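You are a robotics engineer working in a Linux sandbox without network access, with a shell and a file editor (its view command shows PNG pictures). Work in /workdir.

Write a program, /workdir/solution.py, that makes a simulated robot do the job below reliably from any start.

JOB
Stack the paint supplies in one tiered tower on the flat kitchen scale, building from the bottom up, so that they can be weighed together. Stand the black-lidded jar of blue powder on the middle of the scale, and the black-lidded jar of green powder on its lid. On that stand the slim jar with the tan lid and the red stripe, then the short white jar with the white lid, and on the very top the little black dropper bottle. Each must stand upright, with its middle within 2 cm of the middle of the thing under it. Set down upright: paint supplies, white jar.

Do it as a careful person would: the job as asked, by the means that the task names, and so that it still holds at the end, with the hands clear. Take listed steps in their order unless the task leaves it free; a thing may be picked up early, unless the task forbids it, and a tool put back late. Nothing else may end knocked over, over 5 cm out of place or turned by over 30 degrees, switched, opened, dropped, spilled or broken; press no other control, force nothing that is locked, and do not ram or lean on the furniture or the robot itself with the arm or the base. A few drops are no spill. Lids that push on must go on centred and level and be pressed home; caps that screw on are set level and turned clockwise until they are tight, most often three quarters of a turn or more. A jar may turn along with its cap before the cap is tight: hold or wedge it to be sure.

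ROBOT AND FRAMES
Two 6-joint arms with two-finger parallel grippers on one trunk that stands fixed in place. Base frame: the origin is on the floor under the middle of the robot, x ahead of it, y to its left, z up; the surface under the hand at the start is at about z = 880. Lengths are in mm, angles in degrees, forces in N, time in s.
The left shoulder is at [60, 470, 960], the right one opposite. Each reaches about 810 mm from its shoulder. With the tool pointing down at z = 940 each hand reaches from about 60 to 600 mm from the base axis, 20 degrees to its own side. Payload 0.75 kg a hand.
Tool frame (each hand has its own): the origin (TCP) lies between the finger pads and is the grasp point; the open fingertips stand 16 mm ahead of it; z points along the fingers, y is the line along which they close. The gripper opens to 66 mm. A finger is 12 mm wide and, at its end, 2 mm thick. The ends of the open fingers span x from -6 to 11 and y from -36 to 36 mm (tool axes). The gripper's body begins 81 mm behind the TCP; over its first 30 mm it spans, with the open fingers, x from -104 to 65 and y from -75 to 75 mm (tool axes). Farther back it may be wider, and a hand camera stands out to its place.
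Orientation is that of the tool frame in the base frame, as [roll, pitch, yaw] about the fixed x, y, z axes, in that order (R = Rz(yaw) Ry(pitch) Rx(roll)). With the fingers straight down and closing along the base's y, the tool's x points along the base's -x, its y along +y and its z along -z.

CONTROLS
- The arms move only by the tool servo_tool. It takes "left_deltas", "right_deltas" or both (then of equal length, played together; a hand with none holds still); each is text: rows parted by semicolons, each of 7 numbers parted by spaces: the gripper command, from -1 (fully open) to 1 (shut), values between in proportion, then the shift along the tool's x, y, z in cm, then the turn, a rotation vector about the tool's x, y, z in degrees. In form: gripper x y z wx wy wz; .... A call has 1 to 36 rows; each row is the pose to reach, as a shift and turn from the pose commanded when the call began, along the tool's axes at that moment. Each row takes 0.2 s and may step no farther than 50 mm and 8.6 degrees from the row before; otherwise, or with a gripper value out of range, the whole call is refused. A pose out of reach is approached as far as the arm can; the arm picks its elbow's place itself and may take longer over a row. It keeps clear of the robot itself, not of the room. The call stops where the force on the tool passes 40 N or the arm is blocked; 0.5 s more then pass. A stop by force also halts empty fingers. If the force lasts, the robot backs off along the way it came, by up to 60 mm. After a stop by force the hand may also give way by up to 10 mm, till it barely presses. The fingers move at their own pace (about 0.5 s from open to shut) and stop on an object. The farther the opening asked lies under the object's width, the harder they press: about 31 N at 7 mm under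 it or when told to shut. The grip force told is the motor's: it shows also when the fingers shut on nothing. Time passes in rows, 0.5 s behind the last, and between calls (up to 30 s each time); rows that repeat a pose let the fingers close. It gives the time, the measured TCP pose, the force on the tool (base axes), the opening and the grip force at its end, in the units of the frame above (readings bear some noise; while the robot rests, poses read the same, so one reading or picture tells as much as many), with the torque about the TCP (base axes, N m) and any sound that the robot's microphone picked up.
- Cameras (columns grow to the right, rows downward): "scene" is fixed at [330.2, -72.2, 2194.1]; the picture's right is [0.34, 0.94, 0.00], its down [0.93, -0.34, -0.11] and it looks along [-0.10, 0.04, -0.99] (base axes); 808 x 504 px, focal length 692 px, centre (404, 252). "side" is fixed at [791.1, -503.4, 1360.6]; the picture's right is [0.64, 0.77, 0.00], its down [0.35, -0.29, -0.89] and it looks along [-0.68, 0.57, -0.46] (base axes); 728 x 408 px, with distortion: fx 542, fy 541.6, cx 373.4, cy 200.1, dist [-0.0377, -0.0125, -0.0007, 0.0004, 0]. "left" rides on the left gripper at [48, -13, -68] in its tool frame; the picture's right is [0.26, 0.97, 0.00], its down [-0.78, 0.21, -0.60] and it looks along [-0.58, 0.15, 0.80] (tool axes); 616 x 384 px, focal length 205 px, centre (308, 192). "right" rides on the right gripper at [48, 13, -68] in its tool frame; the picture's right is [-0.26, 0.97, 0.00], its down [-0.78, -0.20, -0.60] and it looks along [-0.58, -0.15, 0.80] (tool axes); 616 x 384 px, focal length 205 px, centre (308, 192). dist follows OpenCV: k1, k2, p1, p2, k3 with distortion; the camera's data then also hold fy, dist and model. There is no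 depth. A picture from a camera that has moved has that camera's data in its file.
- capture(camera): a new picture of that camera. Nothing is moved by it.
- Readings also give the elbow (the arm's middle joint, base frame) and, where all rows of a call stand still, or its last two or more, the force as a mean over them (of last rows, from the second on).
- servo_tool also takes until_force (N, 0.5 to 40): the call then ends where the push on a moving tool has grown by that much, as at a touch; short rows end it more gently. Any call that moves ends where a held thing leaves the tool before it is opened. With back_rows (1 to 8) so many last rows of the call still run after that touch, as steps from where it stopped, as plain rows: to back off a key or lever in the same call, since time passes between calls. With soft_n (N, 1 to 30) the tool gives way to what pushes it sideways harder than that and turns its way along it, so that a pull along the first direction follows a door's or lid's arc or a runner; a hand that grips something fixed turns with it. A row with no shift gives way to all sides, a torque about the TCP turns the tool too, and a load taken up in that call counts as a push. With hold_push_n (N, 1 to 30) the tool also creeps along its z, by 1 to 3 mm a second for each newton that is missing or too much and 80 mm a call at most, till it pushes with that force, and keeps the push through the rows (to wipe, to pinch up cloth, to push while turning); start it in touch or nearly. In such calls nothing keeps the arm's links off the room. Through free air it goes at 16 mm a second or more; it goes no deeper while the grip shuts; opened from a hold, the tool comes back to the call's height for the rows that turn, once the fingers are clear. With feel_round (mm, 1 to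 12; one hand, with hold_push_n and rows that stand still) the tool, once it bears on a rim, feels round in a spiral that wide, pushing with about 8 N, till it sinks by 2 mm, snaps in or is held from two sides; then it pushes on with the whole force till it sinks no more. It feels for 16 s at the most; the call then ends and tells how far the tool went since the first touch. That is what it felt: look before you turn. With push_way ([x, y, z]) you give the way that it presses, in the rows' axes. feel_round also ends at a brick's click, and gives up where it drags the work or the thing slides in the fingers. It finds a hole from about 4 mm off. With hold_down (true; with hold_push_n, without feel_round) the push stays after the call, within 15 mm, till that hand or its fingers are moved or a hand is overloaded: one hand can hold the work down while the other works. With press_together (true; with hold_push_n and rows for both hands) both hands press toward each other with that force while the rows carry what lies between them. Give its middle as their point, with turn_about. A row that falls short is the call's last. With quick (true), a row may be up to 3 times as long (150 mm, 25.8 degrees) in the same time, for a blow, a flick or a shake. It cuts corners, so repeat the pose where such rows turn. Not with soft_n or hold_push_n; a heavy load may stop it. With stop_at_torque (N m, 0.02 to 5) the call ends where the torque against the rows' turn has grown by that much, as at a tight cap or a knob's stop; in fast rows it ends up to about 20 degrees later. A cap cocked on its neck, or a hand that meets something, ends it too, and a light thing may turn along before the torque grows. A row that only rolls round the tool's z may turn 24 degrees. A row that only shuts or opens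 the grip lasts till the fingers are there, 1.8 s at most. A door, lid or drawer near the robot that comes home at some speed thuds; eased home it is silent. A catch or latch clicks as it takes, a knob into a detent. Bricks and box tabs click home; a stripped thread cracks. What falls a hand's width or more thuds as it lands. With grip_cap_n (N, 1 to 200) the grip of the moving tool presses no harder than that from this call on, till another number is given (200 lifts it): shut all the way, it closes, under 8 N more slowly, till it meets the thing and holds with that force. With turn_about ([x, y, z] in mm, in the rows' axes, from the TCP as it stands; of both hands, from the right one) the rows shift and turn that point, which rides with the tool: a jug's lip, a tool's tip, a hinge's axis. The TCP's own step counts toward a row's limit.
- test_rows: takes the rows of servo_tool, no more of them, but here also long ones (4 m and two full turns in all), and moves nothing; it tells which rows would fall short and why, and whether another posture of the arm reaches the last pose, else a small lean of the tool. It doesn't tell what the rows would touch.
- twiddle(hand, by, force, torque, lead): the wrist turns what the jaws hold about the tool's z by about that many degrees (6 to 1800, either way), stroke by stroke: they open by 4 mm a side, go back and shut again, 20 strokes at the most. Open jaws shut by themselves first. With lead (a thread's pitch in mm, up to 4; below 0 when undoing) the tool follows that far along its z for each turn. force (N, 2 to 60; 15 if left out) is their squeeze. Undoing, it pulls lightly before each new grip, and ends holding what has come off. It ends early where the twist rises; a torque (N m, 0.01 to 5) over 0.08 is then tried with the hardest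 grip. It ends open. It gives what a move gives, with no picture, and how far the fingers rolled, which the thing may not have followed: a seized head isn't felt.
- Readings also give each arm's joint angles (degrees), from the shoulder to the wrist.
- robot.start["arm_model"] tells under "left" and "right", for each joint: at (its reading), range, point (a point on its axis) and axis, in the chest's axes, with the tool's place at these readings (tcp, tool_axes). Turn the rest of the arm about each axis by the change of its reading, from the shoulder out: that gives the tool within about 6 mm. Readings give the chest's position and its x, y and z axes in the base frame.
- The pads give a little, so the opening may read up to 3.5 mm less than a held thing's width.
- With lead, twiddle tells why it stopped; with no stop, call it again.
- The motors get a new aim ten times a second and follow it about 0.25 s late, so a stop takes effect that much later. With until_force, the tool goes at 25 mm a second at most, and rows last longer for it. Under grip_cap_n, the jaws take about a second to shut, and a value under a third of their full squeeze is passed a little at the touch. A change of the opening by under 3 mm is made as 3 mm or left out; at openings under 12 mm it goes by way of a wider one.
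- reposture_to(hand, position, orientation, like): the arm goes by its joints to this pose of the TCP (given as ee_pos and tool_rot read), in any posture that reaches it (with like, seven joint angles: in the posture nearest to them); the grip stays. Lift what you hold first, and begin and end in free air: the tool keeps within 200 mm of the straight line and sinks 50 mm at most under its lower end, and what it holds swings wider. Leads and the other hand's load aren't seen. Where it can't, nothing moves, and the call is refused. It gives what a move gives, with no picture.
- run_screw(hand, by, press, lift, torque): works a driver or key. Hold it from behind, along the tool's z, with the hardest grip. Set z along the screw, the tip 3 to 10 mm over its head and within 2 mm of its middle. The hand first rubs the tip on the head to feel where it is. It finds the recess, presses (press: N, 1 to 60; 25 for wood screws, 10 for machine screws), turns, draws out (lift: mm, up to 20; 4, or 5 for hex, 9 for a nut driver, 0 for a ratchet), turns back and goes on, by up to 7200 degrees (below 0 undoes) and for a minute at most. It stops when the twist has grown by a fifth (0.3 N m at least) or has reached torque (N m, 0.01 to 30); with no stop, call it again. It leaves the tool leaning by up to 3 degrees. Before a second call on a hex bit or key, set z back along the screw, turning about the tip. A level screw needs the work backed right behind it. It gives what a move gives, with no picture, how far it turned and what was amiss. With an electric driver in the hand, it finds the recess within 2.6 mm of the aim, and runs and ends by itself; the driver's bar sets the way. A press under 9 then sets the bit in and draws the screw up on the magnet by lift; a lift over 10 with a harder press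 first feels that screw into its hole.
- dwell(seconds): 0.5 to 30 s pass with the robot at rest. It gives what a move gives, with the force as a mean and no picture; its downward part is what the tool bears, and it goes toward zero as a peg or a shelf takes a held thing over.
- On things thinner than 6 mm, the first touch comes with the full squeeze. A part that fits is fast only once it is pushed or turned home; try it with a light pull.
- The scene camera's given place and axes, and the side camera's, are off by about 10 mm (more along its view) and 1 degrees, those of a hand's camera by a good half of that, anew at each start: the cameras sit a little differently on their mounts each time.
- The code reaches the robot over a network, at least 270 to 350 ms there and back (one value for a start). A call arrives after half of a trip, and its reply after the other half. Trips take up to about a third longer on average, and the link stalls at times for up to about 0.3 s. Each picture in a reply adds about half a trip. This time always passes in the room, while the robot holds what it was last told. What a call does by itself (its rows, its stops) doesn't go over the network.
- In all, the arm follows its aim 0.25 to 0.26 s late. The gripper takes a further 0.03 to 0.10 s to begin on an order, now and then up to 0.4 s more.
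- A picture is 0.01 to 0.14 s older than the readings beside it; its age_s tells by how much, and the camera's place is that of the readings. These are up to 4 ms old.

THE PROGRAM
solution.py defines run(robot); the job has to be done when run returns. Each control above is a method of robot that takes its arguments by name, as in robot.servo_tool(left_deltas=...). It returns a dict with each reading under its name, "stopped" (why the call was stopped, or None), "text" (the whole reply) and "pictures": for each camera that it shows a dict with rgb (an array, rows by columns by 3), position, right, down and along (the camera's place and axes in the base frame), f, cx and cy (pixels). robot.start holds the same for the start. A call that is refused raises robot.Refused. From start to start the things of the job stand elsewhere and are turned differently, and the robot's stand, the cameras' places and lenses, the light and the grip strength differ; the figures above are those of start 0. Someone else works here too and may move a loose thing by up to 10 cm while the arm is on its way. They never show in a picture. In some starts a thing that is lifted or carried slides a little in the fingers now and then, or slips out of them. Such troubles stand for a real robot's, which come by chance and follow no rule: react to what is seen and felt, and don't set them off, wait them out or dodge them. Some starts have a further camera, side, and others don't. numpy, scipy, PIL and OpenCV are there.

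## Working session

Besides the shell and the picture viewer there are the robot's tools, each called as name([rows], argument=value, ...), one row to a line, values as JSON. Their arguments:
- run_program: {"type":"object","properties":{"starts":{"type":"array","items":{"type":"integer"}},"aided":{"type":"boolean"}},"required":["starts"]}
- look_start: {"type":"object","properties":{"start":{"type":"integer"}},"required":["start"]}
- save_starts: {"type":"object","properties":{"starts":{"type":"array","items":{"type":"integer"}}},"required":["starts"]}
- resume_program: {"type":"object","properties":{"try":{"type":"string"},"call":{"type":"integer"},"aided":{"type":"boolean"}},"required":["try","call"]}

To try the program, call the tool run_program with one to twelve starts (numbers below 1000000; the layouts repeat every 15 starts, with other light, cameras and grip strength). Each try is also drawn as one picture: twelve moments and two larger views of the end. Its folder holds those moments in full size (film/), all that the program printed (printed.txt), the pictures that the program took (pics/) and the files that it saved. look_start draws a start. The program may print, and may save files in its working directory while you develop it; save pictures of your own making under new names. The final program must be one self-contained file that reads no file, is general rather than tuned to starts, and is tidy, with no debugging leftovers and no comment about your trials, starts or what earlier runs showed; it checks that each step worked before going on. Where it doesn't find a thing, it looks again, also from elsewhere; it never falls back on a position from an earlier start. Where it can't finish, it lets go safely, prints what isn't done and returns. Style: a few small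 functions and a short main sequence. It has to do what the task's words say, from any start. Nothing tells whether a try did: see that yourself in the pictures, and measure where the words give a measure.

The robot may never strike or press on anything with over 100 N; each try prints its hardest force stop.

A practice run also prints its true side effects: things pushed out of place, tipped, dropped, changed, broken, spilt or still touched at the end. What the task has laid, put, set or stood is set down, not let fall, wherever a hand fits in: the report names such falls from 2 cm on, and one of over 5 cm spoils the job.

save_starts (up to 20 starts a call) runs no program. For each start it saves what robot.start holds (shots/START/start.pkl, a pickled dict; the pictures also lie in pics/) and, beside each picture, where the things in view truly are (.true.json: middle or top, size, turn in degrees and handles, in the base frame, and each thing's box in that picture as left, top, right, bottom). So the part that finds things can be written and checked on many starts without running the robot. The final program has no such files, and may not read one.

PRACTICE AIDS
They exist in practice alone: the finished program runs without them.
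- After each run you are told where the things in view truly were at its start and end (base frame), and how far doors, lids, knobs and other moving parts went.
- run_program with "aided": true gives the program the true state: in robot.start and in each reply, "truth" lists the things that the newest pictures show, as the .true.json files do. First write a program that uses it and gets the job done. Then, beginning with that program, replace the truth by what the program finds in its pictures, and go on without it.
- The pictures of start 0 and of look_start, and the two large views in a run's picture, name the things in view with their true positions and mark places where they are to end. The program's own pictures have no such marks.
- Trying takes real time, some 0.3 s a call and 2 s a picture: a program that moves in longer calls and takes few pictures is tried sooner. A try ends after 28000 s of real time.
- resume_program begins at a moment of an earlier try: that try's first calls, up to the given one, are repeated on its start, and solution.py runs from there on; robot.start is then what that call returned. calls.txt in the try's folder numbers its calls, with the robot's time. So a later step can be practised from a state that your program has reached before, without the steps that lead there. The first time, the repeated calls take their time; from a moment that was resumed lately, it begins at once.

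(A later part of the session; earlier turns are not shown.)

```bash
cd /workdir && cat dev/build.sh && sed -n 1,330p dev/main.py
```

```text
#!/bin/bash
# build.sh final | dev ["slide:blue drop:any late:slim nudge:white"]
cd /workdir
case $1 in
 final) cp dev/main.py solution.py;;
 *) (cat dev/main.py; echo; echo "SABO = '$2'"; cat dev/tail.py) > solution.py;;
esac
python -c "import solution; solution.run" && rm -rf __pycache__
"""Stack the paint supplies into one tower on the kitchen scale.

Things are found by their outlines. Each sighting also refines how far the arms and the cameras
are off, so that the hands can be steered to true places. Units are mm; poses are 4x4 matrices.
"""
from collections import namedtuple
from itertools import product

import cv2
import numpy as np
from numpy.linalg import inv, norm
from scipy.spatial.transform import Rotation

TABLE = 880.0
UP = np.array([0, 0, 1.0])
MOST_MOVES = 20


class Setback(Exception):
    """A step did not work out."""


class Impasse(Setback):
    """There is no step left to try."""


# ---------------------------------------------------------------- poses

def rigid(rotation=np.eye(3), position=(0, 0, 0)):
    pose = np.eye(4)
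    pose[:3, :3], pose[:3, 3] = rotation, position
    return pose


def upright(position, azimuth=0):
    return rigid(Rotation.from_rotvec(UP * azimuth).as_matrix(), position)


def shifted(pose, shift):
    return rigid(pose[:3, :3], pose[:3, 3] + shift)


def nudged(pose, step):
    """The pose turned about its own origin by step[:3] (radians) and shifted by step[3:]."""
    return rigid(Rotation.from_rotvec(step[:3]).as_matrix() @ pose[:3, :3], pose[:3, 3] + step[3:])


def difference(pose, origin):
    """The step that takes origin to pose."""
    turn = Rotation.from_matrix(pose[:3, :3] @ origin[:3, :3].T).as_rotvec()
    return np.r_[turn, pose[:3, 3] - origin[:3, 3]]


def carry(pose, points):
    return np.asarray(points, float) @ pose[:3, :3].T + pose[:3, 3]


def standing(pose):
    return pose[2, 2] > 0.5


def lying(pose):
    return abs(pose[2, 2]) < 0.5


def spread(degrees, millimetres):
    """Standard deviations of a step."""
    return np.r_[np.radians(degrees) * np.ones(3), millimetres * np.ones(3)]


def linearise(function, values):
    """A pose that depends on some values, and the step it takes per unit of each."""
    pose = function(values)
    return pose, np.column_stack([difference(function(values + d), pose) for d in np.eye(len(values)) * 1e-5]) / 1e-5


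# ---------------------------------------------------------------- the things

CIRCLE = np.array([(np.cos(a), np.sin(a)) for a in (np.arange(48) + 0.5) * np.pi / 24])
Part = namedtuple("Part", "points dark samples face")
Shape = namedtuple("Shape", "parts height radius grips bands half", defaults=((), (), (0, 0)))


def lathe(profile, dark=False, samples=60, half=(0, 0), face=0):
    """A convex part from (height, radius) pairs; half stretches it into a rounded box.

    With face 1 or -1 it is an end face, which shows only from above or from below.
    """
    rings = [np.c_[CIRCLE * r + np.sign(CIRCLE) * half, np.full(len(CIRCLE), z)] for z, r in profile]
    return Part(np.vstack(rings), dark, samples, face)


# The heights to grip at are listed from the best down.
# Bands are lines round the side: their height, their radius, and 1 if it is brighter above them or else -1.
POWDER = Shape([lathe([(71.5, 23.4), (88.7, 23.5), (89.3, 22.8)], dark=True),
                lathe([(30, 28), (54, 28), (60, 26.3), (68, 21.5)], samples=50),
                lathe([(3.5, 25.3), (5, 25.8), (31, 25.8)], samples=50)], height=89, radius=28, grips=(44, 79))
SLIM = Shape([lathe([(85.6, 17.9), (86.2, 17.4)], face=1),
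              lathe([(73, 18), (85, 18)], samples=50),
              lathe([(28, 20), (58, 20), (71, 15)], samples=50),
              lathe([(3, 17.5), (4.5, 18), (29, 18)], samples=50)], height=86, radius=20, grips=(46, 78))
WHITE = Shape([lathe([(36.5, 17.5), (37, 17)], face=1),
               lathe([(24.5, 17.6), (36, 17.6)], samples=50),
               lathe([(0, 18), (2, 19.5), (6, 19.5), (12, 18.4), (22, 15.8)], samples=50),
               lathe([(0, 18), (2, 19.5)], face=-1)], height=37, radius=19.5, grips=(26, 31),
              bands=((29, 17.5, 1), (25.5, 17, -1), (22.5, 17, 1)))
DROPPER = Shape([lathe([(49, 4), (58.5, 2.8)], dark=True, samples=12),
                 lathe([(40, 8.8), (49, 8.8)], dark=True, samples=30),
                 lathe([(34, 6.3), (40, 6.3)], dark=True, samples=8),
                 lathe([(0, 10.2), (1, 10.9), (30, 10.9), (34.5, 7)], dark=True)],
                height=58, radius=11, grips=(26, 31, 43))
SCALE = Shape([lathe([(15, 20), (18, 20)], samples=160, half=(65, 90))], height=18, radius=20, half=(65, 90))


class Thing:
    """A thing to be found; tint weighs the logarithms of red, green and blue so that its colour stands out."""

    def __init__(self, name, shape, tint=(0, 0, 0)):
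        self.name, self.shape, self.tint = name, shape, np.array(tint)
        self.guess = self.slot = None
        self.missed, self.refuted = False, []


def upside_down(shape):
    return rigid(np.diag([1, -1, -1]), UP * shape.height)


def on_its_side(shape, degrees):
    """Poses of a shape that lies at the origin, turned in steps of so many degrees."""
    pose = rigid(Rotation.from_euler("y", 90, degrees=True).as_matrix(), (-shape.height / 2, 0, shape.radius))
    return [upright((0, 0, 0), turn) @ pose for turn in np.radians(range(0, 360, degrees))]


def distance(shape, points):
    """How far points, given in the thing's own axes, lie outside it."""
    sideways = norm(np.maximum(abs(points[..., :2]) - shape.half, 0), axis=-1) - shape.radius
    return np.maximum(sideways, abs(points[..., 2] - shape.height / 2) - shape.height / 2)


# ---------------------------------------------------------------- outlines in pictures

def sample(image, pixels):
    flat = pixels.reshape(-1, pixels.shape[-2], 2).astype(np.float32)
    return cv2.remap(image, flat, None, cv2.INTER_LINEAR).reshape(pixels.shape[:-1] + image.shape[2:])


def edge_maps(rgb):
    """Per pixel: the direction in which it gets brighter, and the doubled direction of any edge."""
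    smooth = cv2.GaussianBlur(rgb, (0, 0), 0.9)
    gx, gy = (cv2.Sobel(smooth, cv2.CV_32F, *order) / 8 for order in ((1, 0), (0, 1)))
    energy = (gx * gx + gy * gy).mean(2) + 12
    return np.dstack([gx.mean(2) / np.sqrt(energy), gy.mean(2) / np.sqrt(energy),
                      (gx * gx - gy * gy).mean(2) / energy, 2 * (gx * gy).mean(2) / energy])


def edge_template(normals, dark):
    """What edge_maps holds on an outline with these outward normals."""
    x, y = normals.T
    return np.c_[x * dark, y * dark, (x * x - y * y) * ~dark, 2 * x * y * ~dark].astype(np.float32)


class View:
    """A picture, with a mask of the pixels that the fingers and their load leave free."""

    def __init__(self, picture):
        self.rgb = np.asarray(picture["rgb"], np.float32)
        self.focal, self.centre = picture["f"], np.array([picture["cx"], picture["cy"]]) - 0.5
        axes = np.column_stack([picture[key] for key in ("right", "down", "along")])
        self.told = rigid(Rotation.from_matrix(axes).as_matrix(), picture["position"])
        self.smooth, self.edges = cv2.GaussianBlur(self.rgb, (0, 0), 0.7), edge_maps(self.rgb)
        self.free, self.key = np.pad(np.ones(np.subtract(self.rgb.shape[:2], 6), np.float32), 3), object()

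    def project(self, points):
        return points[..., :2] / np.maximum(points[..., 2:], 5) * self.focal + self.centre

    def shows(self, free, shape, pose):
        """Whether enough of the outline of a thing at this pose falls on free pixels."""
        if carry(pose, shape.parts[0].points)[:, 2].min() < 25 or norm(pose[:3, 3]) > self.range:
            return False
        return sample(free, self.project(silhouette(self, shape, pose)[0])).sum() >= 40

    def motion(self, pose, points, normals):
        """How far each outline point moves along its normal with a step of the pose."""
        slope = np.c_[normals, -(normals * points[:, :2]).sum(1) / points[:, 2]] * self.focal / points[:, 2:]
        return np.c_[np.cross(points - pose[:3, 3], slope), slope]


def cover(mask, pixels):
    hull = cv2.convexHull(np.clip(pixels, -3000, 3000).round().astype(np.int32))
    cv2.fillConvexPoly(mask, hull, 0)
    cv2.polylines(mask, [hull], True, 0, 4)


def cover_thing(view, mask, shape, pose):
    for part in shape.parts:
        cover(mask, view.project(carry(pose, part.points)))


def silhouette(view, shape, pose):
    """Points (camera axes), their normals in the picture and their darkness along a thing's outline."""
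    parts = [part for part in shape.parts if part.face * (inv(pose)[2, 3] - part.points[0, 2]) >= 0]
    found, hulls = [], [carry(pose, part.points) for part in parts]
    hulls = [h[cv2.convexHull(view.project(h).astype(np.float32), returnPoints=False)[:, 0]] for h in hulls]
    for index, (hull, part) in enumerate(zip(hulls, parts)):
        loop = np.vstack([hull, hull[:1]])
        sides = np.diff(view.project(loop), axis=0)
        lengths = norm(sides, axis=1) + 1e-9
        places = np.interp((np.arange(part.samples) + 0.5) / part.samples * lengths.sum(),
                           np.r_[0, lengths.cumsum()], np.arange(len(loop)))
        side = places.astype(int)
        points = loop[side] + (places - side)[:, None] * (loop[side + 1] - loop[side])
        normals = sides[side, ::-1] * [1, -1] / lengths[side, None]
        keep, margin = np.ones(part.samples, bool), 0 if part.dark else 0.7
        for other, rim in enumerate(hulls):
            if other != index and (parts[other].dark or not (part.dark or part.face)):
                rim = view.project(rim).astype(np.float32)
                keep &= np.array([cv2.pointPolygonTest(rim, tuple(p), True) < -margin for p in view.project(points)])
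        found.append((points[keep], normals[keep], np.full(keep.sum(), part.dark)))
    outward = CIRCLE @ pose[:3, :2].T
    for height, radius, brighter in shape.bands:
        points = carry(pose, UP * height) + radius * outward
        along = view.project(points + np.cross(pose[:3, 2], outward)) - view.project(points)
        normals = along[:, ::-1] * [brighter, -brighter] / norm(along, axis=1, keepdims=True)
        keep = (points * outward).sum(1) < -0.5 * norm(points, axis=1)
        found.append((points[keep], normals[keep], np.ones(keep.sum(), bool)))
    return [np.concatenate(column) for column in zip(*found)]


JITTER = np.vstack([np.zeros(6), np.random.default_rng(0).uniform(-1, 1, (24, 6))])


def coarse_fit(view, free, outline, pose, covariance, cells):
    """Try a grid of poses within the covariance, then finer ones round the best: the best pose and its score."""
    points, normals, dark = outline(pose)
    template = edge_template(normals, dark)
    variances, directions = np.linalg.eigh(covariance)
    root = directions * np.sqrt(np.maximum(variances, 0))
    _, reach, modes = np.linalg.svd(view.motion(pose, points, normals) @ root, full_matrices=False)
    counts = 3.3 * reach / np.sqrt(len(points))
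    while np.prod(2 * counts.round() + 1) > cells:
        counts /= 1.15
    spacing = 3.3 / np.maximum(counts.round(), 1) * (counts > 0.5)
    grid = np.stack(np.meshgrid(*[np.arange(-n, n + 1) for n in counts.round()]), -1) * spacing
    grid = grid[(grid ** 2).sum(-1) < 14]
    for keep in (len(grid) // 100 + 4, len(grid) // 400 + 2, 1):
        steps = grid @ modes @ root.T
        turns = Rotation.from_rotvec(steps[:, :3]).as_matrix().transpose(0, 2, 1)
        pixels = view.project((points - pose[:3, 3]) @ turns + (pose[:3, 3] + steps[:, 3:])[:, None])
        scores = np.einsum("knc,nc,kn->k", sample(view.edges, pixels), template, sample(free, pixels))
        best = np.argsort(0.006 * (grid ** 2).sum(1) - scores / len(points))[:keep]
        spacing = spacing / 2
        grid = (grid[best, None] + JITTER * spacing).reshape(-1, 6)
    return nudged(pose, steps[best[0]]), scores[best[0]] / len(points)


def nearest_edges(view, pixels, normals, dark, reach):
    """For each outline point the distance to the best edge along its normal, and how clear that is."""
    offsets = np.arange(-reach, reach + 0.01, 0.125)
    line = pixels[:, None] + offsets[:, None] * normals[:, None]
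    rise = sample(view.smooth, line + 0.6 * normals[:, None]) - sample(view.smooth, line - 0.6 * normals[:, None])
    strength = np.where(dark[:, None], rise.mean(2), np.sqrt((rise ** 2).mean(2)))
    peak = np.zeros(strength.shape, bool)
    peak[:, 1:-1] = (strength[:, 1:-1] >= strength[:, :-2]) & (strength[:, 1:-1] > strength[:, 2:])
    best = np.argmax(peak * np.sqrt(np.maximum(strength, 0)) * np.exp(-0.5 * (offsets / reach) ** 2), axis=1)
    rows = np.arange(len(pixels))
    clear = (sample(view.edges, line[rows, best]) * edge_template(normals, dark)).sum(1)
    return offsets[best], np.clip(clear, 0, 1) * peak[rows, best]


def fit(view, free, outline, expected, covariance):
    """Fit an outline to the picture: its pose, the information on it, and the share of it on edges."""
    pose = coarse_fit(view, free, outline, expected, covariance, 30000)[0]
    for reach in (4, 3, 3, 2, 2, 2):
        points, normals, dark = outline(pose)
        pixels = view.project(points)
        visible = sample(free, pixels) > 0.99
        miss, clear = nearest_edges(view, pixels, normals, dark, reach)
        weight = visible * clear / (1 + (miss / (0.35 * reach)) ** 2)
        motion = view.motion(pose, points, normals)
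        information = 1.5 * motion.T @ (motion * weight[:, None])
        pull = 1.5 * covariance @ motion.T @ (weight * miss) - difference(pose, expected)
        pose = nudged(pose, np.linalg.solve(np.eye(6) + covariance @ information, pull))
    return pose, information, weight.sum() / max(visible.sum(), 45)


def marks(view, shape, pose):
    """The edges that the picture shows on a thing, as an outline that moves with it."""
    outside, inward = np.ones_like(view.free), inv(pose)
    cover_thing(view, outside, shape, pose)
    rows, columns = np.nonzero(cv2.Canny(view.smooth.astype(np.uint8), 25, 50) * (view.free > outside))
    chosen = np.linspace(0, len(rows) - 1, min(len(rows), 200)).astype(int)
    pixels, rise = np.c_[columns, rows][chosen], view.edges[rows[chosen], columns[chosen], :2]
    eye, rays = inward[:3, 3], np.c_[(pixels - view.centre) / view.focal, np.ones(len(pixels))] @ pose[:3, :3]
    flat = (rays[:, :2] ** 2).sum(1)
    middle = -rays[:, :2] @ eye[:2] / flat
    depth = middle - np.sqrt(np.maximum(middle ** 2 - (eye[:2] @ eye[:2] - shape.radius ** 2) / flat, 0))
    points, normals = eye + depth[:, None] * rays, rise / (norm(rise, axis=1, keepdims=True) + 1e-6)
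    return lambda moved: (carry(moved, points), normals, np.ones(len(points), bool))


FINGER = np.array([(13.8, 15.4, -15), (7.4, 2.2, 16), (7.4, 0.2, 16), (-2.5, 0.2, 16), (-17, 4.2, -25)])


def finger_corners(opening, pose):
    return [carry(pose, (FINGER + [0, opening / 2, 0]) * [1, side, 1]) for side in (-1, 1)]


def finger_outline(view, opening, pose):
    points, normals = [], []
    for side, corners in zip((-1, 1), finger_corners(opening, pose)):
        for a, b, count in ((0, 1, 16), (2, 3, 6), (3, 4, 16)):
            points.append(np.linspace(corners[a], corners[b], count + 2)[1:-1])
            along = side * (view.project(corners[b]) - view.project(corners[a]))
            normals.append(np.tile([-along[1], along[0]] / norm(along), (count, 1)))
    return np.vstack(points), np.vstack(normals), np.ones(76, bool)


def cover_fingers(view, opening, pose):
    for corners in finger_corners(opening, pose):
        a, b, c, d, e = view.project(corners)
        cover(view.free, np.array([b + (a - b) * 8, b, c, d, d + (e - d) * 8]))


# ---------------------------------------------------------------- what is known

class Estimate:
    """Robust least squares over all sightings, for the things' places and the robot's errors."""

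    def __init__(self):
        self.sigma, self.values, self.covariance, self.sightings = np.zeros(0), np.zeros(0), None, {}
```

```bash
cd /workdir && sed -n 330,740p dev/main.py
```

```text
        self.sigma, self.values, self.covariance, self.sightings = np.zeros(0), np.zeros(0), None, {}

    def unknowns(self, sigma):
        """Add unknowns with these standard deviations and return their slot."""
        self.sigma, self.values = np.r_[self.sigma, sigma], np.r_[self.values, np.zeros(len(sigma))]
        self.solve()
        return np.arange(len(self.sigma) - len(sigma), len(self.sigma))

    def add(self, key, slot, slope, information, miss):
        """Take in a sighting and tell how badly it disagrees with the others."""
        information = information @ inv(np.eye(6) + np.diag(spread(0.6, 0.6) ** 2) @ information)
        self.sightings[key] = slot, slope, information, miss + slope @ self.values[slot]
        return self.solve()

    def solve(self):
        misfit = 0
        for tolerance in (200, 20, 6, 6):
            normal, pull = np.diag(1 / self.sigma ** 2), np.zeros(len(self.sigma))
            for slot, slope, information, seen in self.sightings.values():
                miss = seen - slope @ self.values[slot]
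                misfit = miss @ information @ miss
                weighted = slope.T @ information / (1 + misfit / tolerance)
                normal[np.ix_(slot, slot)] += weighted @ slope
                pull[slot] += weighted @ seen
            self.covariance = inv(normal)
            self.values = self.covariance @ pull
        return misfit


class World:
    def __init__(self):
        self.estimate, self.ground, self.spare_views = Estimate(), None, []
        self.scale = Thing("kitchen scale", SCALE)
        self.supplies = [Thing("blue powder jar", POWDER, tint=(0, -1, 1)),
                         Thing("green powder jar", POWDER, tint=(-0.5, 1, -0.5)),
                         Thing("slim jar", SLIM, tint=(0.5, 0, -0.5)),
                         Thing("white jar", WHITE),
                         Thing("dropper bottle", DROPPER)]
        self.things = self.supplies[:2] + [self.scale] + self.supplies[2:]

    def known(self):
        return [thing for thing in self.things if thing.guess is not None]

    def put(self, thing, pose, doubt):
        lean = 3 if lying(pose) else 0.2
        thing.guess, thing.missed = pose, False
        thing.slot = self.estimate.unknowns(spread([lean, lean, 3], np.array([doubt, doubt, 0.2 + lean / 2])))

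    def pose(self, thing):
        return nudged(thing.guess, self.estimate.values[thing.slot])

    def top(self, thing):
        return carry(self.pose(thing), UP * thing.shape.height)

    def offset(self, thing, under):
        """How far a thing's foot is from the middle of another's top."""
        if not all(one.guess is not None and standing(one.guess) for one in (thing, under)):
            return np.inf
        return norm(self.pose(thing)[:3, 3] - self.top(under))

    def loaded(self, under):
        return any(self.offset(thing, under) < 25 for thing in self.supplies)

    def tower(self):
        """The scale and the supplies that stand on it in their order; one on top has to be well centred."""
        tower = [self.scale]
        for thing in self.supplies:
            if self.offset(thing, tower[-1]) > (19 if self.loaded(thing) else 11):
                break
            tower.append(thing)
        return tower

    def unstacked(self):
        return self.supplies[len(self.tower()) - 1:]

    def camera(self, view):
        return view.place(self.estimate.values[view.slot])

    def unhidden(self, view, thing):
        """The view's free pixels without those on supplies in front of this thing, or on any if it is not found."""
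        free, camera = view.free.copy(), self.camera(view)
        away = np.inf if thing.guess is None or thing is self.scale else norm(self.top(thing) - camera[:3, 3])
        for other in self.known():
            if other not in (thing, self.scale) and norm(self.top(other) - camera[:3, 3]) < away:
                cover_thing(view, free, other.shape, inv(camera) @ self.pose(other))
        return free

    def sight(self, view, thing, search=2):
        """Evidence for the thing being where it is expected: below zero against, zero if the view cannot tell."""
        key, slot, free = (view.key, thing.slot[0]), np.r_[view.slot, thing.slot], self.unhidden(view, thing)
        if self.estimate.sightings.pop(key, None):
            self.estimate.solve()
        expected, slope = linearise(lambda v: inv(view.place(v[:-6])) @ nudged(thing.guess, v[-6:]),
                                    self.estimate.values[slot])
        if not view.shows(free, thing.shape, expected):
            return 0
        doubt = slope @ self.estimate.covariance[np.ix_(slot, slot)] @ slope.T
        covariance = search * doubt + np.diag(spread(0.5, 1.5) ** 2)
        pose, information, support = fit(view, free, lambda p: silhouette(view, thing.shape, p), expected, covariance)
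        by_chance = min(0.3 + np.sqrt(np.trace(covariance[3:, 3:])) / 200, 0.55)
        if support < by_chance:
            return min(support - 0.3, 0)
        misfit = self.estimate.add(key, slot, slope, information, difference(pose, expected))
        return support - 0.3 if misfit < 40 else -0.05

    def look(self, views):
        """The summed evidence for each known thing."""
        return {thing: sum(self.sight(view, thing) for view in views) for thing in self.known()}


# ---------------------------------------------------------------- the robot

class Overhead:
    """The fixed camera; its views also tell where the scene has changed since the first one."""

    def __init__(self, robot, estimate):
        self.robot, self.slot, self.first = robot, estimate.unknowns(spread(0.8, 12)), None

    def capture(self):
        view = View(self.robot.capture(camera="scene")["pictures"]["scene"])
        view.slot, view.range, view.place = self.slot, np.inf, lambda errors: nudged(view.told, errors)
        self.first = self.first or view
        view.changed = abs(view.smooth - self.first.smooth).max(2) > 15
        return view


class Arm:
    """Steers one arm by its joints, making up for their offsets, sag and friction."""
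    JOINTS = [0, 1, 3, 4, 5, 6]
    FRICTION = np.radians([0.1, 0.2, 0.42, 0.15, 0.24, 0.15])
    DRAWN_IN = np.radians([-58, 128, 0, 74, 0])

    def __init__(self, robot, side, estimate):
        self.robot, self.side, self.estimate, self.squeeze = robot, side, estimate, -1
        model, chest = robot.start["arm_model"][side], np.array(robot.start["chest position"])
        self.zero, self.axes = np.radians(model["at"])[self.JOINTS], np.array(model["axis"])[self.JOINTS]
        self.pivots = np.array(model["point"])[self.JOINTS] + chest
        self.limits = np.radians(model["range"])[self.JOINTS]
        self.home = rigid(Rotation.from_matrix(np.transpose(model["tool_axes"])).as_matrix(), model["tcp"] + chest)
        self.shoulder, self.limits[2, 0] = self.pivots[1], np.radians(18)  # The elbow is never quite straightened.
        # The unknowns are the tool's offset, each joint's offset, and how far three joints sag.
        self.slot = estimate.unknowns(np.r_[spread(0.5, 2), np.radians([0.7, 1, 1.2, 2.5, 2, 2.5, 0.7, 0.7, 0.7])])
        self.note(robot.start)
        self.aim, self.lead = self.joints, np.zeros(6)

    def forward(self, joints):
        """The tool's pose at these joint angles, and its step per radian of each."""
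        pose, axes, pivots = np.eye(4), [], []
        turns = Rotation.from_rotvec(self.axes * (joints - self.zero)[:, None]).as_matrix()
        for axis, pivot, turn in zip(self.axes, self.pivots, turns):
            axes.append(pose[:3, :3] @ axis)
            pivots.append(carry(pose, pivot))
            pose = pose @ rigid(turn, pivot - turn @ pivot)
        pose = pose @ self.home
        return pose, np.c_[axes, np.cross(axes, pose[:3, 3] - pivots)].T

    def inverse(self, target, start):
        """Joint angles for a pose; a nearly straight wrist is not rolled far for little gain."""
        joints, weight, damping = start, np.repeat([150, 1], 3), np.diag([1, 1, 1, 100, 1, 1])
        for _ in range(30):
            pose, slope = self.forward(joints)
            slope, miss = weight[:, None] * slope, weight * difference(target, pose)
            step = np.linalg.solve(slope.T @ slope + damping, slope.T @ miss + damping @ (start - joints))
            joints = joints + step / max(1, abs(step).max() / 0.3)
            if abs(step).max() < 1e-3:
                break
        return joints

    def note(self, reply):
        turn = Rotation.from_euler("xyz", reply[f"{self.side}_tool_rot"], degrees=True).as_matrix()
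        self.joints = self.inverse(rigid(turn, reply[f"{self.side}_ee_pos"]),
                                   np.radians(reply[f"{self.side}_joint angles"])[self.JOINTS])
        self.opening = reply[f"{self.side}_opening"]

    def errors(self):
        return self.estimate.values[self.slot]

    def bent(self, errors, joints):
        """The true angles of joints that read like this."""
        lever = self.forward(joints)[1][5] / 300
        return joints + errors[6:12] + lever * np.r_[0, errors[12:14], 0, errors[14], 0]

    def tool(self, errors, joints):
        return self.forward(self.bent(errors, joints))[0] @ nudged(np.eye(4), errors[:6])

    def angles(self):
        return self.bent(self.errors(), self.joints)

    def pose(self):
        """The tool's true pose."""
        return self.tool(self.errors(), self.joints)

    def bearing(self, point):
        return np.arctan2(point[1] - self.shoulder[1], point[0] - self.shoulder[0])

    def joints_for(self, target, start=None):
        """True joint angles for a pose: next to the given ones, or else with the wrist little rolled."""
        if start is None:
            facing = self.bearing(target[:3, 3]) * self.axes[0, 2]
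            start = self.joints_for(target, np.r_[facing, np.radians([0, 100, 0, 60, 0])])
        return self.inverse(target @ inv(nudged(np.eye(4), self.errors()[:6])), start)

    def slack(self, joints):
        """How far each joint is from its limits."""
        return np.minimum(joints - self.limits[:, 0], self.limits[:, 1] - joints)

    def twist(self, joints):
        """A cost for a rolled forearm; infinite near a joint's limit."""
        return 2 * joints[3] ** 2 if self.slack(joints).min() > 0.1 else np.inf

    def lead_for(self, joints, sense):
        """How far the aim must lie from joints that move in this sense; the shoulder's share grows with its load."""
        lever = -self.forward(joints)[1][5, 1]
        return self.FRICTION * sense + np.eye(6)[1] * np.radians(lever * (0.0014 * sense[1] - 0.0033))

    def drive(self, path):
        """Follow a path of joint changes."""
        senses = np.clip(np.diff(path, axis=0, prepend=0) / np.radians(0.04), -1, 1)
        leads = np.array([self.lead_for(self.joints + change, sense) for change, sense in zip(path, senses)])
        aims = self.aim + path + leads - self.lead
        origin = inv(self.forward(self.aim)[0])
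        steps = [difference(origin @ self.forward(aim)[0], np.eye(4)) for aim in aims]
        rows = [np.r_[self.squeeze, step[3:] / 10, np.degrees(step[:3])] for step in steps]
        text = ";".join(" ".join(f"{value:.4f}" for value in row) for row in rows)
        reply = self.robot.servo_tool(**{f"{self.side}_deltas": text})
        self.note(reply)
        self.aim, self.lead = aims[-1], leads[-1]
        if reply["stopped"] or "out of reach" in reply["text"]:
            self.aim, self.lead = self.joints, np.zeros(6)
            raise Setback(f"the {self.side} hand's move ended early: {reply['stopped'] or 'out of reach'}")

    def renew_offset(self, doubt=1):
        """In another posture the tool is off in another way."""
        self.slot = np.r_[self.estimate.unknowns(doubt * spread(0.5, 2)), self.slot[6:]]

    def swing(self, joints):
        """Go straight to these true joint angles, easing in and out."""
        change = joints - self.angles()
        self.renew_offset()
        count = min(int(np.degrees(abs(change).max()) / 3) + 6, 36)
        self.drive(np.outer(np.sin(np.arange(1, count + 1) / count * np.pi / 2) ** 2, change))

    def glide(self, target, pace=15):
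        """Go in a straight line, by about pace mm a row, as far as the joints allow."""
        pose, path = self.pose(), [self.angles()]
        step = difference(target, pose)
        count = min(int(max(norm(step[3:]) / pace, np.degrees(norm(step[:3])) / 3)) + 1, 36)
        for share in np.arange(1, count + 1) / count:
            joints = self.joints_for(nudged(pose, share * step), path[-1])
            if abs(joints - path[-1]).max() > 0.3 or (self.slack(joints) < np.minimum(self.slack(path[0]), 0.05)).any():
                break
            path.append(joints)
        if len(path) > 1:
            self.drive(np.array(path[1:]) - path[0])

    def grip(self, squeeze):
        self.squeeze = squeeze
        self.drive(np.zeros((3, 6)))

    def rest(self, turn=0):
        """A pose over the arm's own base, from which its camera overlooks the table."""
        return self.forward(np.r_[np.radians(48 + turn), self.DRAWN_IN])[0]

    def reset(self):
        """Go to rest by an absolute command, after which the aim is known exactly."""
        pose = self.rest()
        self.renew_offset()
        self.note(self.robot.reposture_to(
            hand=self.side, position=pose[:3, 3].tolist(), like=[48, -58, 0, 128, 0, 74, 0],
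            orientation=Rotation.from_matrix(pose[:3, :3]).as_euler("xyz", degrees=True).tolist()))
        self.aim = self.inverse(pose, self.joints)
        self.lead = self.aim - self.joints


class Hand(Arm):
    """An arm with its camera and what it holds."""

    def __init__(self, robot, side, estimate):
        super().__init__(robot, side, estimate)
        self.load = self.held = self.marks = self.origin = None
        view = View(robot.start["pictures"][side])
        self.told_mount = inv(view.told) @ self.forward(self.joints)[0]
        self.mount = fit(view, view.free, lambda pose: finger_outline(view, self.opening, pose), self.told_mount,
                         np.diag(spread(0.35, 6) ** 2))[0]

    def capture(self, reply=None):
        view = View((reply or self.robot.capture(camera=self.side))["pictures"][self.side])
        joints = self.joints = self.inverse(view.told @ self.told_mount, self.joints)
        view.slot, view.range, view.place = self.slot, 650, lambda errors: self.tool(errors, joints) @ inv(self.mount)
        cover_fingers(view, self.opening, self.mount)
        if self.load:
            self.check_hold(view)
            cover_thing(view, view.free, self.load.shape, self.mount @ self.held)
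        return view

    def reach(self, target, tolerance, pace):
        """Glide to the pose that target() gives and correct the rest; a load is watched, and never pressed down."""
        excess = 0
        for allowed in tolerance + np.array([0, 0.5, 1, 2, 3, 5]):
            self.glide(shifted(target(), excess * UP), pace)
            if self.load:
                self.capture()
                excess = max(self.pose()[2, 3] - target()[2, 3], 0)
            miss = difference(shifted(target(), excess * UP), self.pose())
            if norm(miss[3:]) < allowed and np.degrees(norm(miss[:3])) < 1.5 * allowed:
                return
        raise Setback(f"the {self.side} hand did not get to its place")

    def take(self, thing, pose, height):
        """Shut the fingers on a thing, which centres it at this height, and note how it looks between them."""
        self.grip(1)
        view = self.capture()
        self.load, self.held, self.origin = thing, inv(self.pose()) @ pose, pose[:3, 3]
        self.held[1, 3] -= carry(self.held, UP * height)[1]
        self.marks = marks(view, thing.shape, self.mount @ self.held) if self.holds() else None
        self.check_hold(view)

    def holds(self):
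        return self.load is not None and self.opening > self.load.shape.radius

    def check_hold(self, view):
        """Make sure that the load is still between the fingers, and follow it if it slides."""
        def rim(pose):
            return silhouette(view, self.load.shape, pose)

        def all_edges(pose):
            return [np.concatenate(both) for both in zip(self.marks(pose), rim(pose))]

        if not self.holds():
            raise Setback(f"the {self.load.name} is not in the hand")
        if not self.marks:
            return
        down = -self.pose()[2, :3] * self.load.shape.height
        for outline, slide, doubt, needed in ((self.marks, 0, 4, 0.35), (all_edges, 0.15, 9, 0.25), (rim, 0, 4, 0.35)):
            expected, slope = linearise(lambda step: self.mount @ nudged(np.eye(4), step) @ self.held,
                                        np.r_[0, 0, 0, slide * down])
            covariance = slope @ np.diag(spread([0.5, 5, 0.5], np.array([doubt, 0.3, doubt])) ** 2) @ slope.T
            pose, _, support = fit(view, view.free, outline, expected, covariance)
            if support > needed:
                if outline is not rim:  # The rim alone is too coarse a measure.
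                    self.held = inv(self.mount) @ pose
                return
        self.marks, self.held = None, shifted(self.held, down / 2)  # It may hang that low.
        raise Setback(f"the {self.load.name} has slid far in the hand")

    def foot(self):
        return (self.pose() @ self.held)[:3, 3]


# ---------------------------------------------------------------- planning

def block(x, y, z):
    """Points that fill a box."""
    return np.array(list(product(*(np.linspace(a, b, int(abs(b - a) / 14) + 2) for a, b in (x, y, z)))))


def gripper(side):
    """Points on the open gripper, its camera and the wrist, in the tool's axes."""
    finger = np.vstack([block((-3, 8), (33, 36), (4, 16)), block((-13, 13), (34, 46), (-16, -6)),
                        block((-22, 22), (38, 60), (-70, -30))])
    half = np.vstack([finger, block((-25, 25), (0, 75), (-111, -81)), block((-30, 30), (0, 35), (-230, -125)),
                      block((-104, -35), (0, 25), (-115, -70))])
    camera = block((30, 65), (-15, 40), (-111, -81)) * [1, -1 if side == "left" else 1, 1]
    return np.vstack([half, half * [1, -1, 1], camera])


LIMB, HAND_LENGTH = 303, 200
GRIPPER = {side: gripper(side) for side in ("left", "right")}
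Plan = namedtuple("Plan", "cost hand thing grasp place", defaults=(np.inf, None, None, None, None))


def facing(hand, pose):
    """The turn about a thing's axis that points its x the way a hand comes at it: down if it lies, else outward."""
    ahead = -UP if lying(pose) else (pose[:3, 3] - hand.shoulder) * [1, 1, 0]
    return upright((0, 0, 0), np.arctan2(*(ahead @ pose[:3, :3])[1::-1]))


def grasps(hand, shape, pose):
    """Poses of the tool in a thing's axes, each with how far it is from the handiest one."""
    ends = [np.eye(4)] if standing(pose) else [np.eye(4), upside_down(shape)]
    tilts, handiest, turns, short = range(15, 65, 5), 48, range(-60, 61, 10), 0
    if lying(pose):
        tilts, handiest, turns, short = range(-25, 65, 5), 25, (-10, 0, 10), max(21 - shape.radius, 0)
    for end, (rank, height), tilt, turn in product(ends, enumerate(shape.grips), tilts, turns):
        tool = end @ rigid(Rotation.from_euler("y", 90 + tilt, degrees=True).as_matrix(), (-short, 0, height))
        cost = 1.5 * rank + abs(turn) / 20 + ((tilt - handiest) / 20) ** 2
        yield cost, facing(hand, pose) @ upright((0, 0, 0), np.radians(turn)) @ tool


def hovering(tool, up):
    """The tool's pose above a grasp and a little back from it."""
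    return shifted(tool, up * (UP - 0.55 * tool[:3, 2] * [1, 1, 0]))


def lifted(tool, level):
    """The tool's pose straight above a grasp, with a thing from this level clear of those on the table."""
    return shifted(tool, max(TABLE + 110 - level, 25) * UP)


def holding(hand, held, place, back=0, up=0):
    """The tool's pose that puts a thing, held like this, in a place, or back from there and higher."""
    tool = inv(held)
    straight = upright((-back, 0, 0), -np.arctan2(tool[1, 2], tool[0, 2]))
    return shifted(place @ facing(hand, place) @ straight @ tool, up * UP)


def beside(hand, held, place, origin):
    """Where a held thing leaves the view of its place free, on the side that it comes from."""
    spot = place[:3, 3]
    turn = np.copysign(125 / norm(spot - hand.shoulder), hand.bearing(origin) - hand.bearing(spot))
    aside = carry(upright(hand.shoulder, turn), spot - hand.shoulder)
```

```bash
cd /workdir && sed -n 740,1160p dev/main.py
```

```text
    aside = carry(upright(hand.shoulder, turn), spot - hand.shoulder)
    return holding(hand, held, rigid(place[:3, :3], aside), 80, 35 + max(0, TABLE + 90 - spot[2]))


def between(poses):
    return [nudged(a, t * difference(b, a)) for a, b in zip(poses, poses[1:]) for t in (0, 0.3, 0.6)] + poses[-1:]


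def posture(hand, pose):
    """How far the arm is stretched at this pose, and its wrist and elbow."""
    wrist = pose[:3, 3] - HAND_LENGTH * pose[:3, 2]
    stretch = norm(wrist - hand.shoulder)
    along = (wrist - hand.shoulder) / stretch
    across = UP - along * along[2]
    bulge = np.sqrt(max(LIMB ** 2 - stretch ** 2 / 4, 0))
    return stretch, wrist, (wrist + hand.shoulder) / 2 + bulge * across / norm(across)


def crowding(world, hand, poses, thing=None, held=None):
    """A cost for coming near the table or any thing but this one, which may be held; infinite for touching."""
    body = GRIPPER[hand.side]
    if thing and held is not None:
        body = np.vstack([body] + [carry(held, part.points[::5]) for part in thing.shape.parts])
    points = np.vstack([carry(pose, body) for pose in poses])
    forearm = np.vstack([np.linspace(*posture(hand, pose)[1:], 12) for pose in poses])
    gaps = [points[:, 2].min() - TABLE]
    for other in world.known():
        if other is not thing:
            inward = inv(world.pose(other))
            gaps.append(min(distance(other.shape, carry(inward, points)).min(),
                            distance(other.shape, carry(inward, forearm)).min() - 35))
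    return sum(np.inf if gap < 3 else (12 / gap) ** 2 for gap in gaps)


def strain(hand, poses):
    """A cost for an arm that is nearly stretched out; infinite out of reach or too near the shoulder."""
    cost = 0
    for pose in poses:
        stretch, wrist, _ = posture(hand, pose)
        if not 130 < stretch < 592 or (wrist - hand.shoulder)[:2] @ (pose[:3, 3] - hand.shoulder)[:2] < 6000:
            return np.inf
        cost = max(cost, (max(stretch - 560, 0) / 15) ** 2)
    return cost


def route(world, hand, start, goal, thing=None, held=None):
    """The cost and the stops of the best way between joint angles: direct, or with the arm drawn in."""
    def cost(stops):
        path = np.vstack([np.linspace(a, b, int(abs(b - a).max() / 0.04) + 2) for a, b in zip([start] + stops, stops)])
        return len(stops) - 1 + 3 * crowding(world, hand, [hand.forward(joints)[0] for joints in path], thing, held)

    first, second = (np.r_[joints[0], hand.DRAWN_IN] for joints in (start, goal))
    ways = [first, second, goal], [first, goal], [second, goal], [goal]
    return min(zip(map(cost, ways), ways), key=lambda way: way[0])


def delivery(world, hand, thing, held, place, origin):
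    """The cost of putting a thing, held like this, in a place."""
    coming = [beside(hand, held, place, origin), holding(hand, held, place, up=22)]
    leaving = [holding(hand, held, place), holding(hand, held, place, 80, 25)]
    cost = strain(hand, coming + leaving)
    if cost < np.inf:
        cost += max(crowding(world, hand, between(coming), thing, held), crowding(world, hand, between(leaving), thing))
    if cost < np.inf:
        cost += max(hand.twist(hand.joints_for(pose)) for pose in coming)
    return cost


def choose(world, hands, thing, pose, place):
    """The hand and the grasp that get the thing from this pose to the place with most room to spare."""
    best, foot, deliveries = Plan(), pose[:3, 3], {}
    options = [Plan(cost + norm(foot - hand.shoulder) / 80, hand, thing, grasp, place)
               for hand in hands for cost, grasp in grasps(hand, thing.shape, pose)]
    for plan in sorted(options, key=lambda option: option.cost):
        hand, taking = plan.hand, [hovering(pose @ plan.grasp, up) for up in (130, 50, 0)]
        cost = plan.cost + strain(hand, taking)
        if cost < best.cost:
            kind = hand, *plan.grasp[2].round(3)
            if kind not in deliveries:
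                deliveries[kind] = delivery(world, hand, thing, inv(plan.grasp), place, foot)
            cost += deliveries[kind]
        if cost < best.cost:
            cost += crowding(world, hand, between(taking), thing)
        if cost < best.cost:
            high, held = hand.joints_for(taking[0]), inv(plan.grasp)
            cost += max(hand.twist(high), hand.twist(hand.joints_for(taking[-1])))
        if cost < best.cost:
            cost += route(world, hand, hand.joints_for(hand.rest()), high)[0]
            cost += route(world, hand, hand.joints_for(lifted(taking[-1], foot[2])),
                          hand.joints_for(beside(hand, held, place, foot)), thing, held)[0]
        if cost < best.cost:
            best = plan._replace(cost=cost)
    return best


def free_spots(world, near):
    """Places with room round them, the nearest first, within the ground that the things first stood on."""
    spots = np.array([spot for spot in product(range(200, 651, 35), range(-595, 596, 35), [TABLE])
                      if cv2.pointPolygonTest(world.ground, spot[:2], True) > -15])
    for thing in world.known():
        pose = inv(world.pose(thing))
        spots = spots[distance(thing.shape, carry(pose, spots + 10 * UP)) > (45 if thing is world.scale else 70)]
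    return sorted(spots, key=lambda spot: norm(spot - near))


def free_places(world, thing, near, count, or_lying):
    """Poses in which the thing may stand on free spots, and then perhaps those in which it may lie there."""
    ways = [np.eye(4)] + (on_its_side(thing.shape, 90) if or_lying else [])
    return [shifted(way, spot) for way, spot in product(ways, free_spots(world, near)[:count])]


def plan_move(world, hands, thing, goal):
    """A move that takes the thing to the goal, or else to a place from where a second move will."""
    pose = world.pose(thing)
    best = choose(world, hands, thing, pose, goal)
    for place in free_places(world, thing, (150, 0, TABLE), 16, or_lying=not (best.hand or standing(pose))):
        if best.cost > (24 if standing(place) else 40):
            first = choose(world, hands, thing, pose, place)
            if first.cost < best.cost:
                cost = first.cost + choose(world, hands, thing, place, goal).cost
                best = first._replace(cost=cost) if cost < best.cost else best
    return best


def plan_clearing(world, hands, thing, goal):
    """A move that takes the loose supply nearest to the thing or its goal out of the way."""
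    def gap(point):
        return min(norm((point - place)[:2]) for place in (world.pose(thing)[:3, 3], goal[:3, 3]))

    loose = [other for other in world.known() if other not in world.tower() + [thing] and not world.loaded(other)]
    for other in sorted(loose, key=lambda other: gap(world.top(other))):
        spots = [spot for spot in free_spots(world, world.top(other)) if gap(spot) > gap(world.top(other)) + 50]
        plan = min((choose(world, hands, other, world.pose(other), upright(spot)) for spot in spots[:6]),
                   key=lambda plan: plan.cost, default=Plan())
        if plan.hand and gap(world.top(other)) < 170:
            return plan
    raise Impasse(f"no hand can get the {thing.name} to its place")


def refuges(world, hand):
    """Free places for a hand's load, the easiest first; it is laid down only if it cannot well be stood."""
    def cost(place):
        return 50 * lying(place) + delivery(world, hand, hand.load, hand.held, shifted(place, 4 * UP), hand.foot())

    return sorted(free_places(world, hand.load, hand.origin, 12, or_lying=True), key=cost)


# ---------------------------------------------------------------- finding things

def stances(shape, fallen):
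    """Ways in which a shape may rest at the origin, 30 degrees apart where its turn shows."""
    if shape is SCALE:
        return [] if fallen else [upright((0, 0, 0), turn) for turn in np.radians(range(0, 180, 30))]
    if not fallen:
        return [np.eye(4)]
    return on_its_side(shape, 30) + ([] if shape is DROPPER else [upside_down(shape)])


def search_area(world, overhead, shape, fallen):
    """A grid on the table. Both hands have to reach the scale, and what falls changes the overhead view."""
    wide = 225 if shape is SCALE else 600
    spots = np.array(list(product(range(200, 651, 75), range(-wide, wide + 1, 75), [TABLE])))
    pixels = overhead.project(carry(inv(world.camera(overhead)), spots))
    change = sample(cv2.blur(np.float32(overhead.changed), (55, 55)), pixels)
    return spots[change > 0.02] if fallen else spots


def scan(world, view, thing, trials):
    """Poses worth trying: the few near the trials at which the thing's outline lies best on the view's edges."""
    camera, free, shape, found = world.camera(view), world.unhidden(view, thing), thing.shape, []
    axes = np.kron(np.eye(2), camera[:3, :3])
    covariance = axes.T @ np.diag(spread([0, 0, 6], np.array([20, 20, 0])) ** 2) @ axes
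    for pose in (inv(camera) @ trial for trial in trials):
        if view.shows(free, shape, pose):
            found.append(coarse_fit(view, free, lambda p: silhouette(view, shape, p), pose, covariance, 3000))
    poses = []
    for pose in (camera @ match[0] for match in sorted(found, key=lambda match: -match[1])):
        off_the_robot = pose[0, 3] > 190 and (pose[0, 3] > 260 or abs(pose[1, 3]) < 500)
        if off_the_robot and len(poses) < 5 and all(norm((pose - other)[:3, 3]) > 12 for other in poses):
            poses.append(pose)
    return [raised(world, camera, pose) for pose in poses]


def raised(world, camera, pose):
    """A pose on the table, moved along the line of sight onto the scale if that is in its way."""
    if world.scale.guess is None:
        return pose
    ray = (camera - pose)[:3, 3]
    higher = shifted(pose, ray * SCALE.height / ray[2])
    return higher if distance(SCALE, carry(inv(world.pose(world.scale)), (*higher[:2, 3], TABLE))) <= 0 else pose


def within(world, view, thing):
    """Which of the view's pixels show the thing."""
    outside = np.ones_like(view.free)
    cover_thing(view, outside, thing.shape, inv(world.camera(view)) @ world.pose(thing))
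    return world.unhidden(view, thing) > outside


def tint(world, view, thing):
    """How much more the thing's own colour shows within its outline than the opposite one."""
    colours = np.log((view.smooth[within(world, view, thing)] + 10) / (np.median(view.rgb, (0, 1)) + 10))
    return np.percentile(colours @ thing.tint, [2, 98]).sum()


def suspicion(world, overhead, thing):
    """What speaks against a thing's place: nothing has changed there, it was missed there, or another one is there."""
    changed, pose = overhead.changed[within(world, overhead, thing)], world.pose(thing)
    unchanged = max(1 - 2.5 * changed.sum() / (changed.size + 20), 0)
    misses = sum(norm(place - pose[:3, 3]) < 15 for place in thing.refuted)
    middle = carry(pose, UP * thing.shape.height / 2)
    clashes = sum(distance(other.shape, carry(inv(world.pose(other)), middle)) < 4 for other in world.known()) - 1
    return 0.3 * (unchanged * (1 if standing(pose) else 2) + misses) + clashes


def adopt(world, views, source, thing, pose):
    """Take the thing to be where one view suggests, and return the evidence of all views for that."""
    world.put(thing, pose, 40)
    evidence = {source: world.sight(source, thing, search=0)}
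    if evidence[source] <= 0:
        return -1
    evidence.update({view: world.sight(view, thing) for view in views if view is not source})
    if thing.tint.any() and np.mean([tint(world, view, thing) for view in views if evidence[view] > 0]) < 0.05:
        return -1
    return sum(evidence.values()) - suspicion(world, views[0], thing)


def find(world, views, thing, needed):
    """Search for a thing, on the tower, standing or fallen, and take the place that the views agree on best, if any."""
    before, guess, slot, trials = dict(vars(world.estimate)), thing.guess, thing.slot, [(needed, None, None)]
    for fallen, source in product((False, True), views[:3]):
        if max(trial[0] for trial in trials) > 0.55:
            break
        thing.guess = None
        places = product(stances(thing.shape, fallen), search_area(world, views[0], thing.shape, fallen))
        poses = scan(world, source, thing, [shifted(*place) for place in places])
        if world.scale.guess is not None and not fallen and source is not views[0]:
            poses.append(upright(world.top(world.tower()[-1])))
        for pose in poses:
            world.estimate.sightings = dict(before["sightings"])
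            trials.append((adopt(world, views, source, thing, pose), source, pose))
            vars(world.estimate).update(before)
    thing.guess, thing.slot = guess, slot
    _, source, pose = max(trials, key=lambda trial: trial[0])
    if source:
        adopt(world, views, source, thing, pose)


def revise(world, views):
    """Forget the places that the views speak against, from the top of a stack down."""
    evidence = world.look(views)
    gone = [thing for thing in evidence if (evidence[thing] < -0.15 or thing.missed) and not world.loaded(thing)]
    for thing in gone:
        thing.guess = None
    if gone:
        revise(world, views)
    elif world.scale in evidence:  # Pushed along its straight sides, it still fits a little where it was.
        find(world, views, world.scale, max(evidence[world.scale], 0) + 0.15)


def survey(world, overhead, hands):
    """Make sure of where every thing stands, looking from other angles as long as one is missing."""
    earlier, world.spare_views = world.spare_views, []
    for needed, turn in ((0.3, -22), (0.25, 20), (0.2, -45), (0.1, 0)):
        views = [camera.capture() for camera in (overhead, *hands)] + earlier
        revise(world, views)
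        for thing in world.things:
            if thing.guess is None:
                find(world, views, thing, needed)
        if len(world.known()) == len(world.things):
            break
        earlier = views[1:]
        for hand in hands:
            travel(world, hand, hand.rest(turn))
    if world.ground is None and world.known():
        world.ground = cv2.convexHull(np.float32([world.pose(thing)[:2, 3] for thing in world.known()]))


# ---------------------------------------------------------------- the steps

def travel(world, hand, target):
    for joints in route(world, hand, hand.angles(), hand.joints_for(target), hand.load, hand.held)[1]:
        hand.swing(joints)


def check(world, hand, thing):
    """Make sure by a look from the hand that the thing is where it is thought to be, or else right next to there."""
    if world.look([hand.capture()]).get(thing, 0) > -0.02:
        return
    place, way = world.pose(thing), difference(world.pose(thing), hand.pose())
    hand.renew_offset(doubt=2)
    world.put(thing, place, 4)
    if world.look([hand.capture()])[thing] < -0.02 or norm(difference(world.pose(thing), hand.pose()) - way) > 20:
        thing.missed = True
        thing.refuted.append(place[:3, 3])
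        raise Setback(f"the {thing.name} is not where it was")


def pick(world, plan):
    """Close in on the thing, looking at it on the way, take it and lift it."""
    hand, thing = plan.hand, plan.thing
    travel(world, hand, hovering(world.pose(thing) @ plan.grasp, 130))
    for up, tolerance in ((75, 5), (40, 2.5), (18, 1.5), (0, 1.5)):
        check(world, hand, thing)
        hand.reach(lambda: hovering(world.pose(thing) @ plan.grasp, up), tolerance, pace=5 + up / 7)
    pose, thing.guess = world.pose(thing), None
    hand.take(thing, pose, plan.grasp[2, 3])
    hand.glide(lifted(hand.pose(), pose[2, 3]), pace=10)
    hand.capture()


def lower(hand, level):
    """Lower the load in small steps until it sinks no more; off the expected level, that has to last."""
    stalls = 0
    for _ in range(100):
        height = hand.foot()[2]
        hand.glide(shifted(hand.pose(), -2.5 * UP), pace=1.3)
        stalls = stalls + 1 if height - hand.foot()[2] < 1 else 0
        if stalls > min(abs(hand.foot()[2] - level) / 3, 2):
            return
    raise Setback(f"the {hand.load.name} found nothing to stand on")


def set_down(world, hand, place):
    """Lower the load until it rests at the level of the place, let go of it and draw back."""
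    lower(hand, place[2, 3])
    hand.capture()
    thing, place = hand.load, rigid(place[:3, :3], (*hand.foot()[:2], place[2, 3]))
    hand.grip(-1)
    hand.load = None
    world.put(thing, place, 3)
    hand.glide(holding(hand, hand.held, place, 80, 25), pace=8)
    check(world, hand, thing)
    travel(world, hand, hand.rest())


def deliver(world, hand, place, under=None):
    """Put the load in a place, which may be on top of a thing that is then looked at on the way."""
    travel(world, hand, beside(hand, hand.held, place, hand.foot()))
    for up, tolerance in ((22, 4), (6, 2)):
        check(world, hand, under)
        place = upright(world.top(under)) if under else place
        hand.reach(lambda: holding(hand, hand.held, place, up=up), tolerance, pace=4 + up / 2)
    set_down(world, hand, place)


def stack(world, hands, thing, under):
    """Make the next move towards standing the thing on the other."""
    for needed in (thing, under):
        if needed.guess is None:
            raise Impasse(f"the {needed.name} is nowhere to be seen")
    goal = upright(world.top(under))
    plan = Plan() if world.loaded(thing) else plan_move(world, hands, thing, goal)
    plan = plan if plan.hand else plan_clearing(world, hands, thing, goal)
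    pick(world, plan)
    deliver(world, plan.hand, plan.place, under if plan.place is goal else None)


def withdraw(world, hand, attempt):
    """Put any load down in a free place, in the last attempt wherever it is, and go to rest with open fingers."""
    if not hand.holds():
        hand.load = None
    places = refuges(world, hand)[attempt:3] if hand.load else []
    if places:
        hand.glide(lifted(hovering(hand.pose(), 30), hand.foot()[2] + 30), pace=10)
        deliver(world, hand, places[0])
    elif hand.load:
        set_down(world, hand, upright(TABLE * UP))
    elif hand.pose()[2, 3] < hand.rest()[2, 3] - 40 or norm(hand.pose()[:3, 3] - hand.shoulder) > 400:
        hand.glide(shifted(hand.pose(), 20 * UP - 80 * hand.pose()[:3, 2]), pace=10)
    travel(world, hand, hand.rest())
    hand.grip(-1)
    hand.reset()


def recover(world, hands, robot):
    """Withdraw both hands, trying again if that too meets with a setback."""
    for hand in hands:
        for attempt in range(4):
            try:
                withdraw(world, hand, attempt)
                break
            except (Setback, robot.Refused) as setback:
                print(setback)


def build(world, overhead, hands, robot):
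    """Look round and make the next move, until the tower stands or nothing is left to try."""
    impasses = 0
    for _ in range(MOST_MOVES):
        try:
            survey(world, overhead, hands)
            if not world.unstacked():
                return
            stack(world, hands, world.unstacked()[0], world.tower()[-1])
        except (Setback, robot.Refused) as setback:
            print(setback)
            recover(world, hands, robot)
            impasses += isinstance(setback, Impasse)
            if impasses > 1:
                return


def run(robot):
    world = World()
    overhead = Overhead(robot, world.estimate)
    hands = [Hand(robot, side, world.estimate) for side in ("left", "right")]
    for hand in hands:
        world.spare_views.append(hand.capture(robot.start))
        hand.reset()
    build(world, overhead, hands, robot)
    names = ", ".join(thing.name for thing in world.unstacked())
    print(f"Not stacked: {names}." if names else "The tower is complete.")
```

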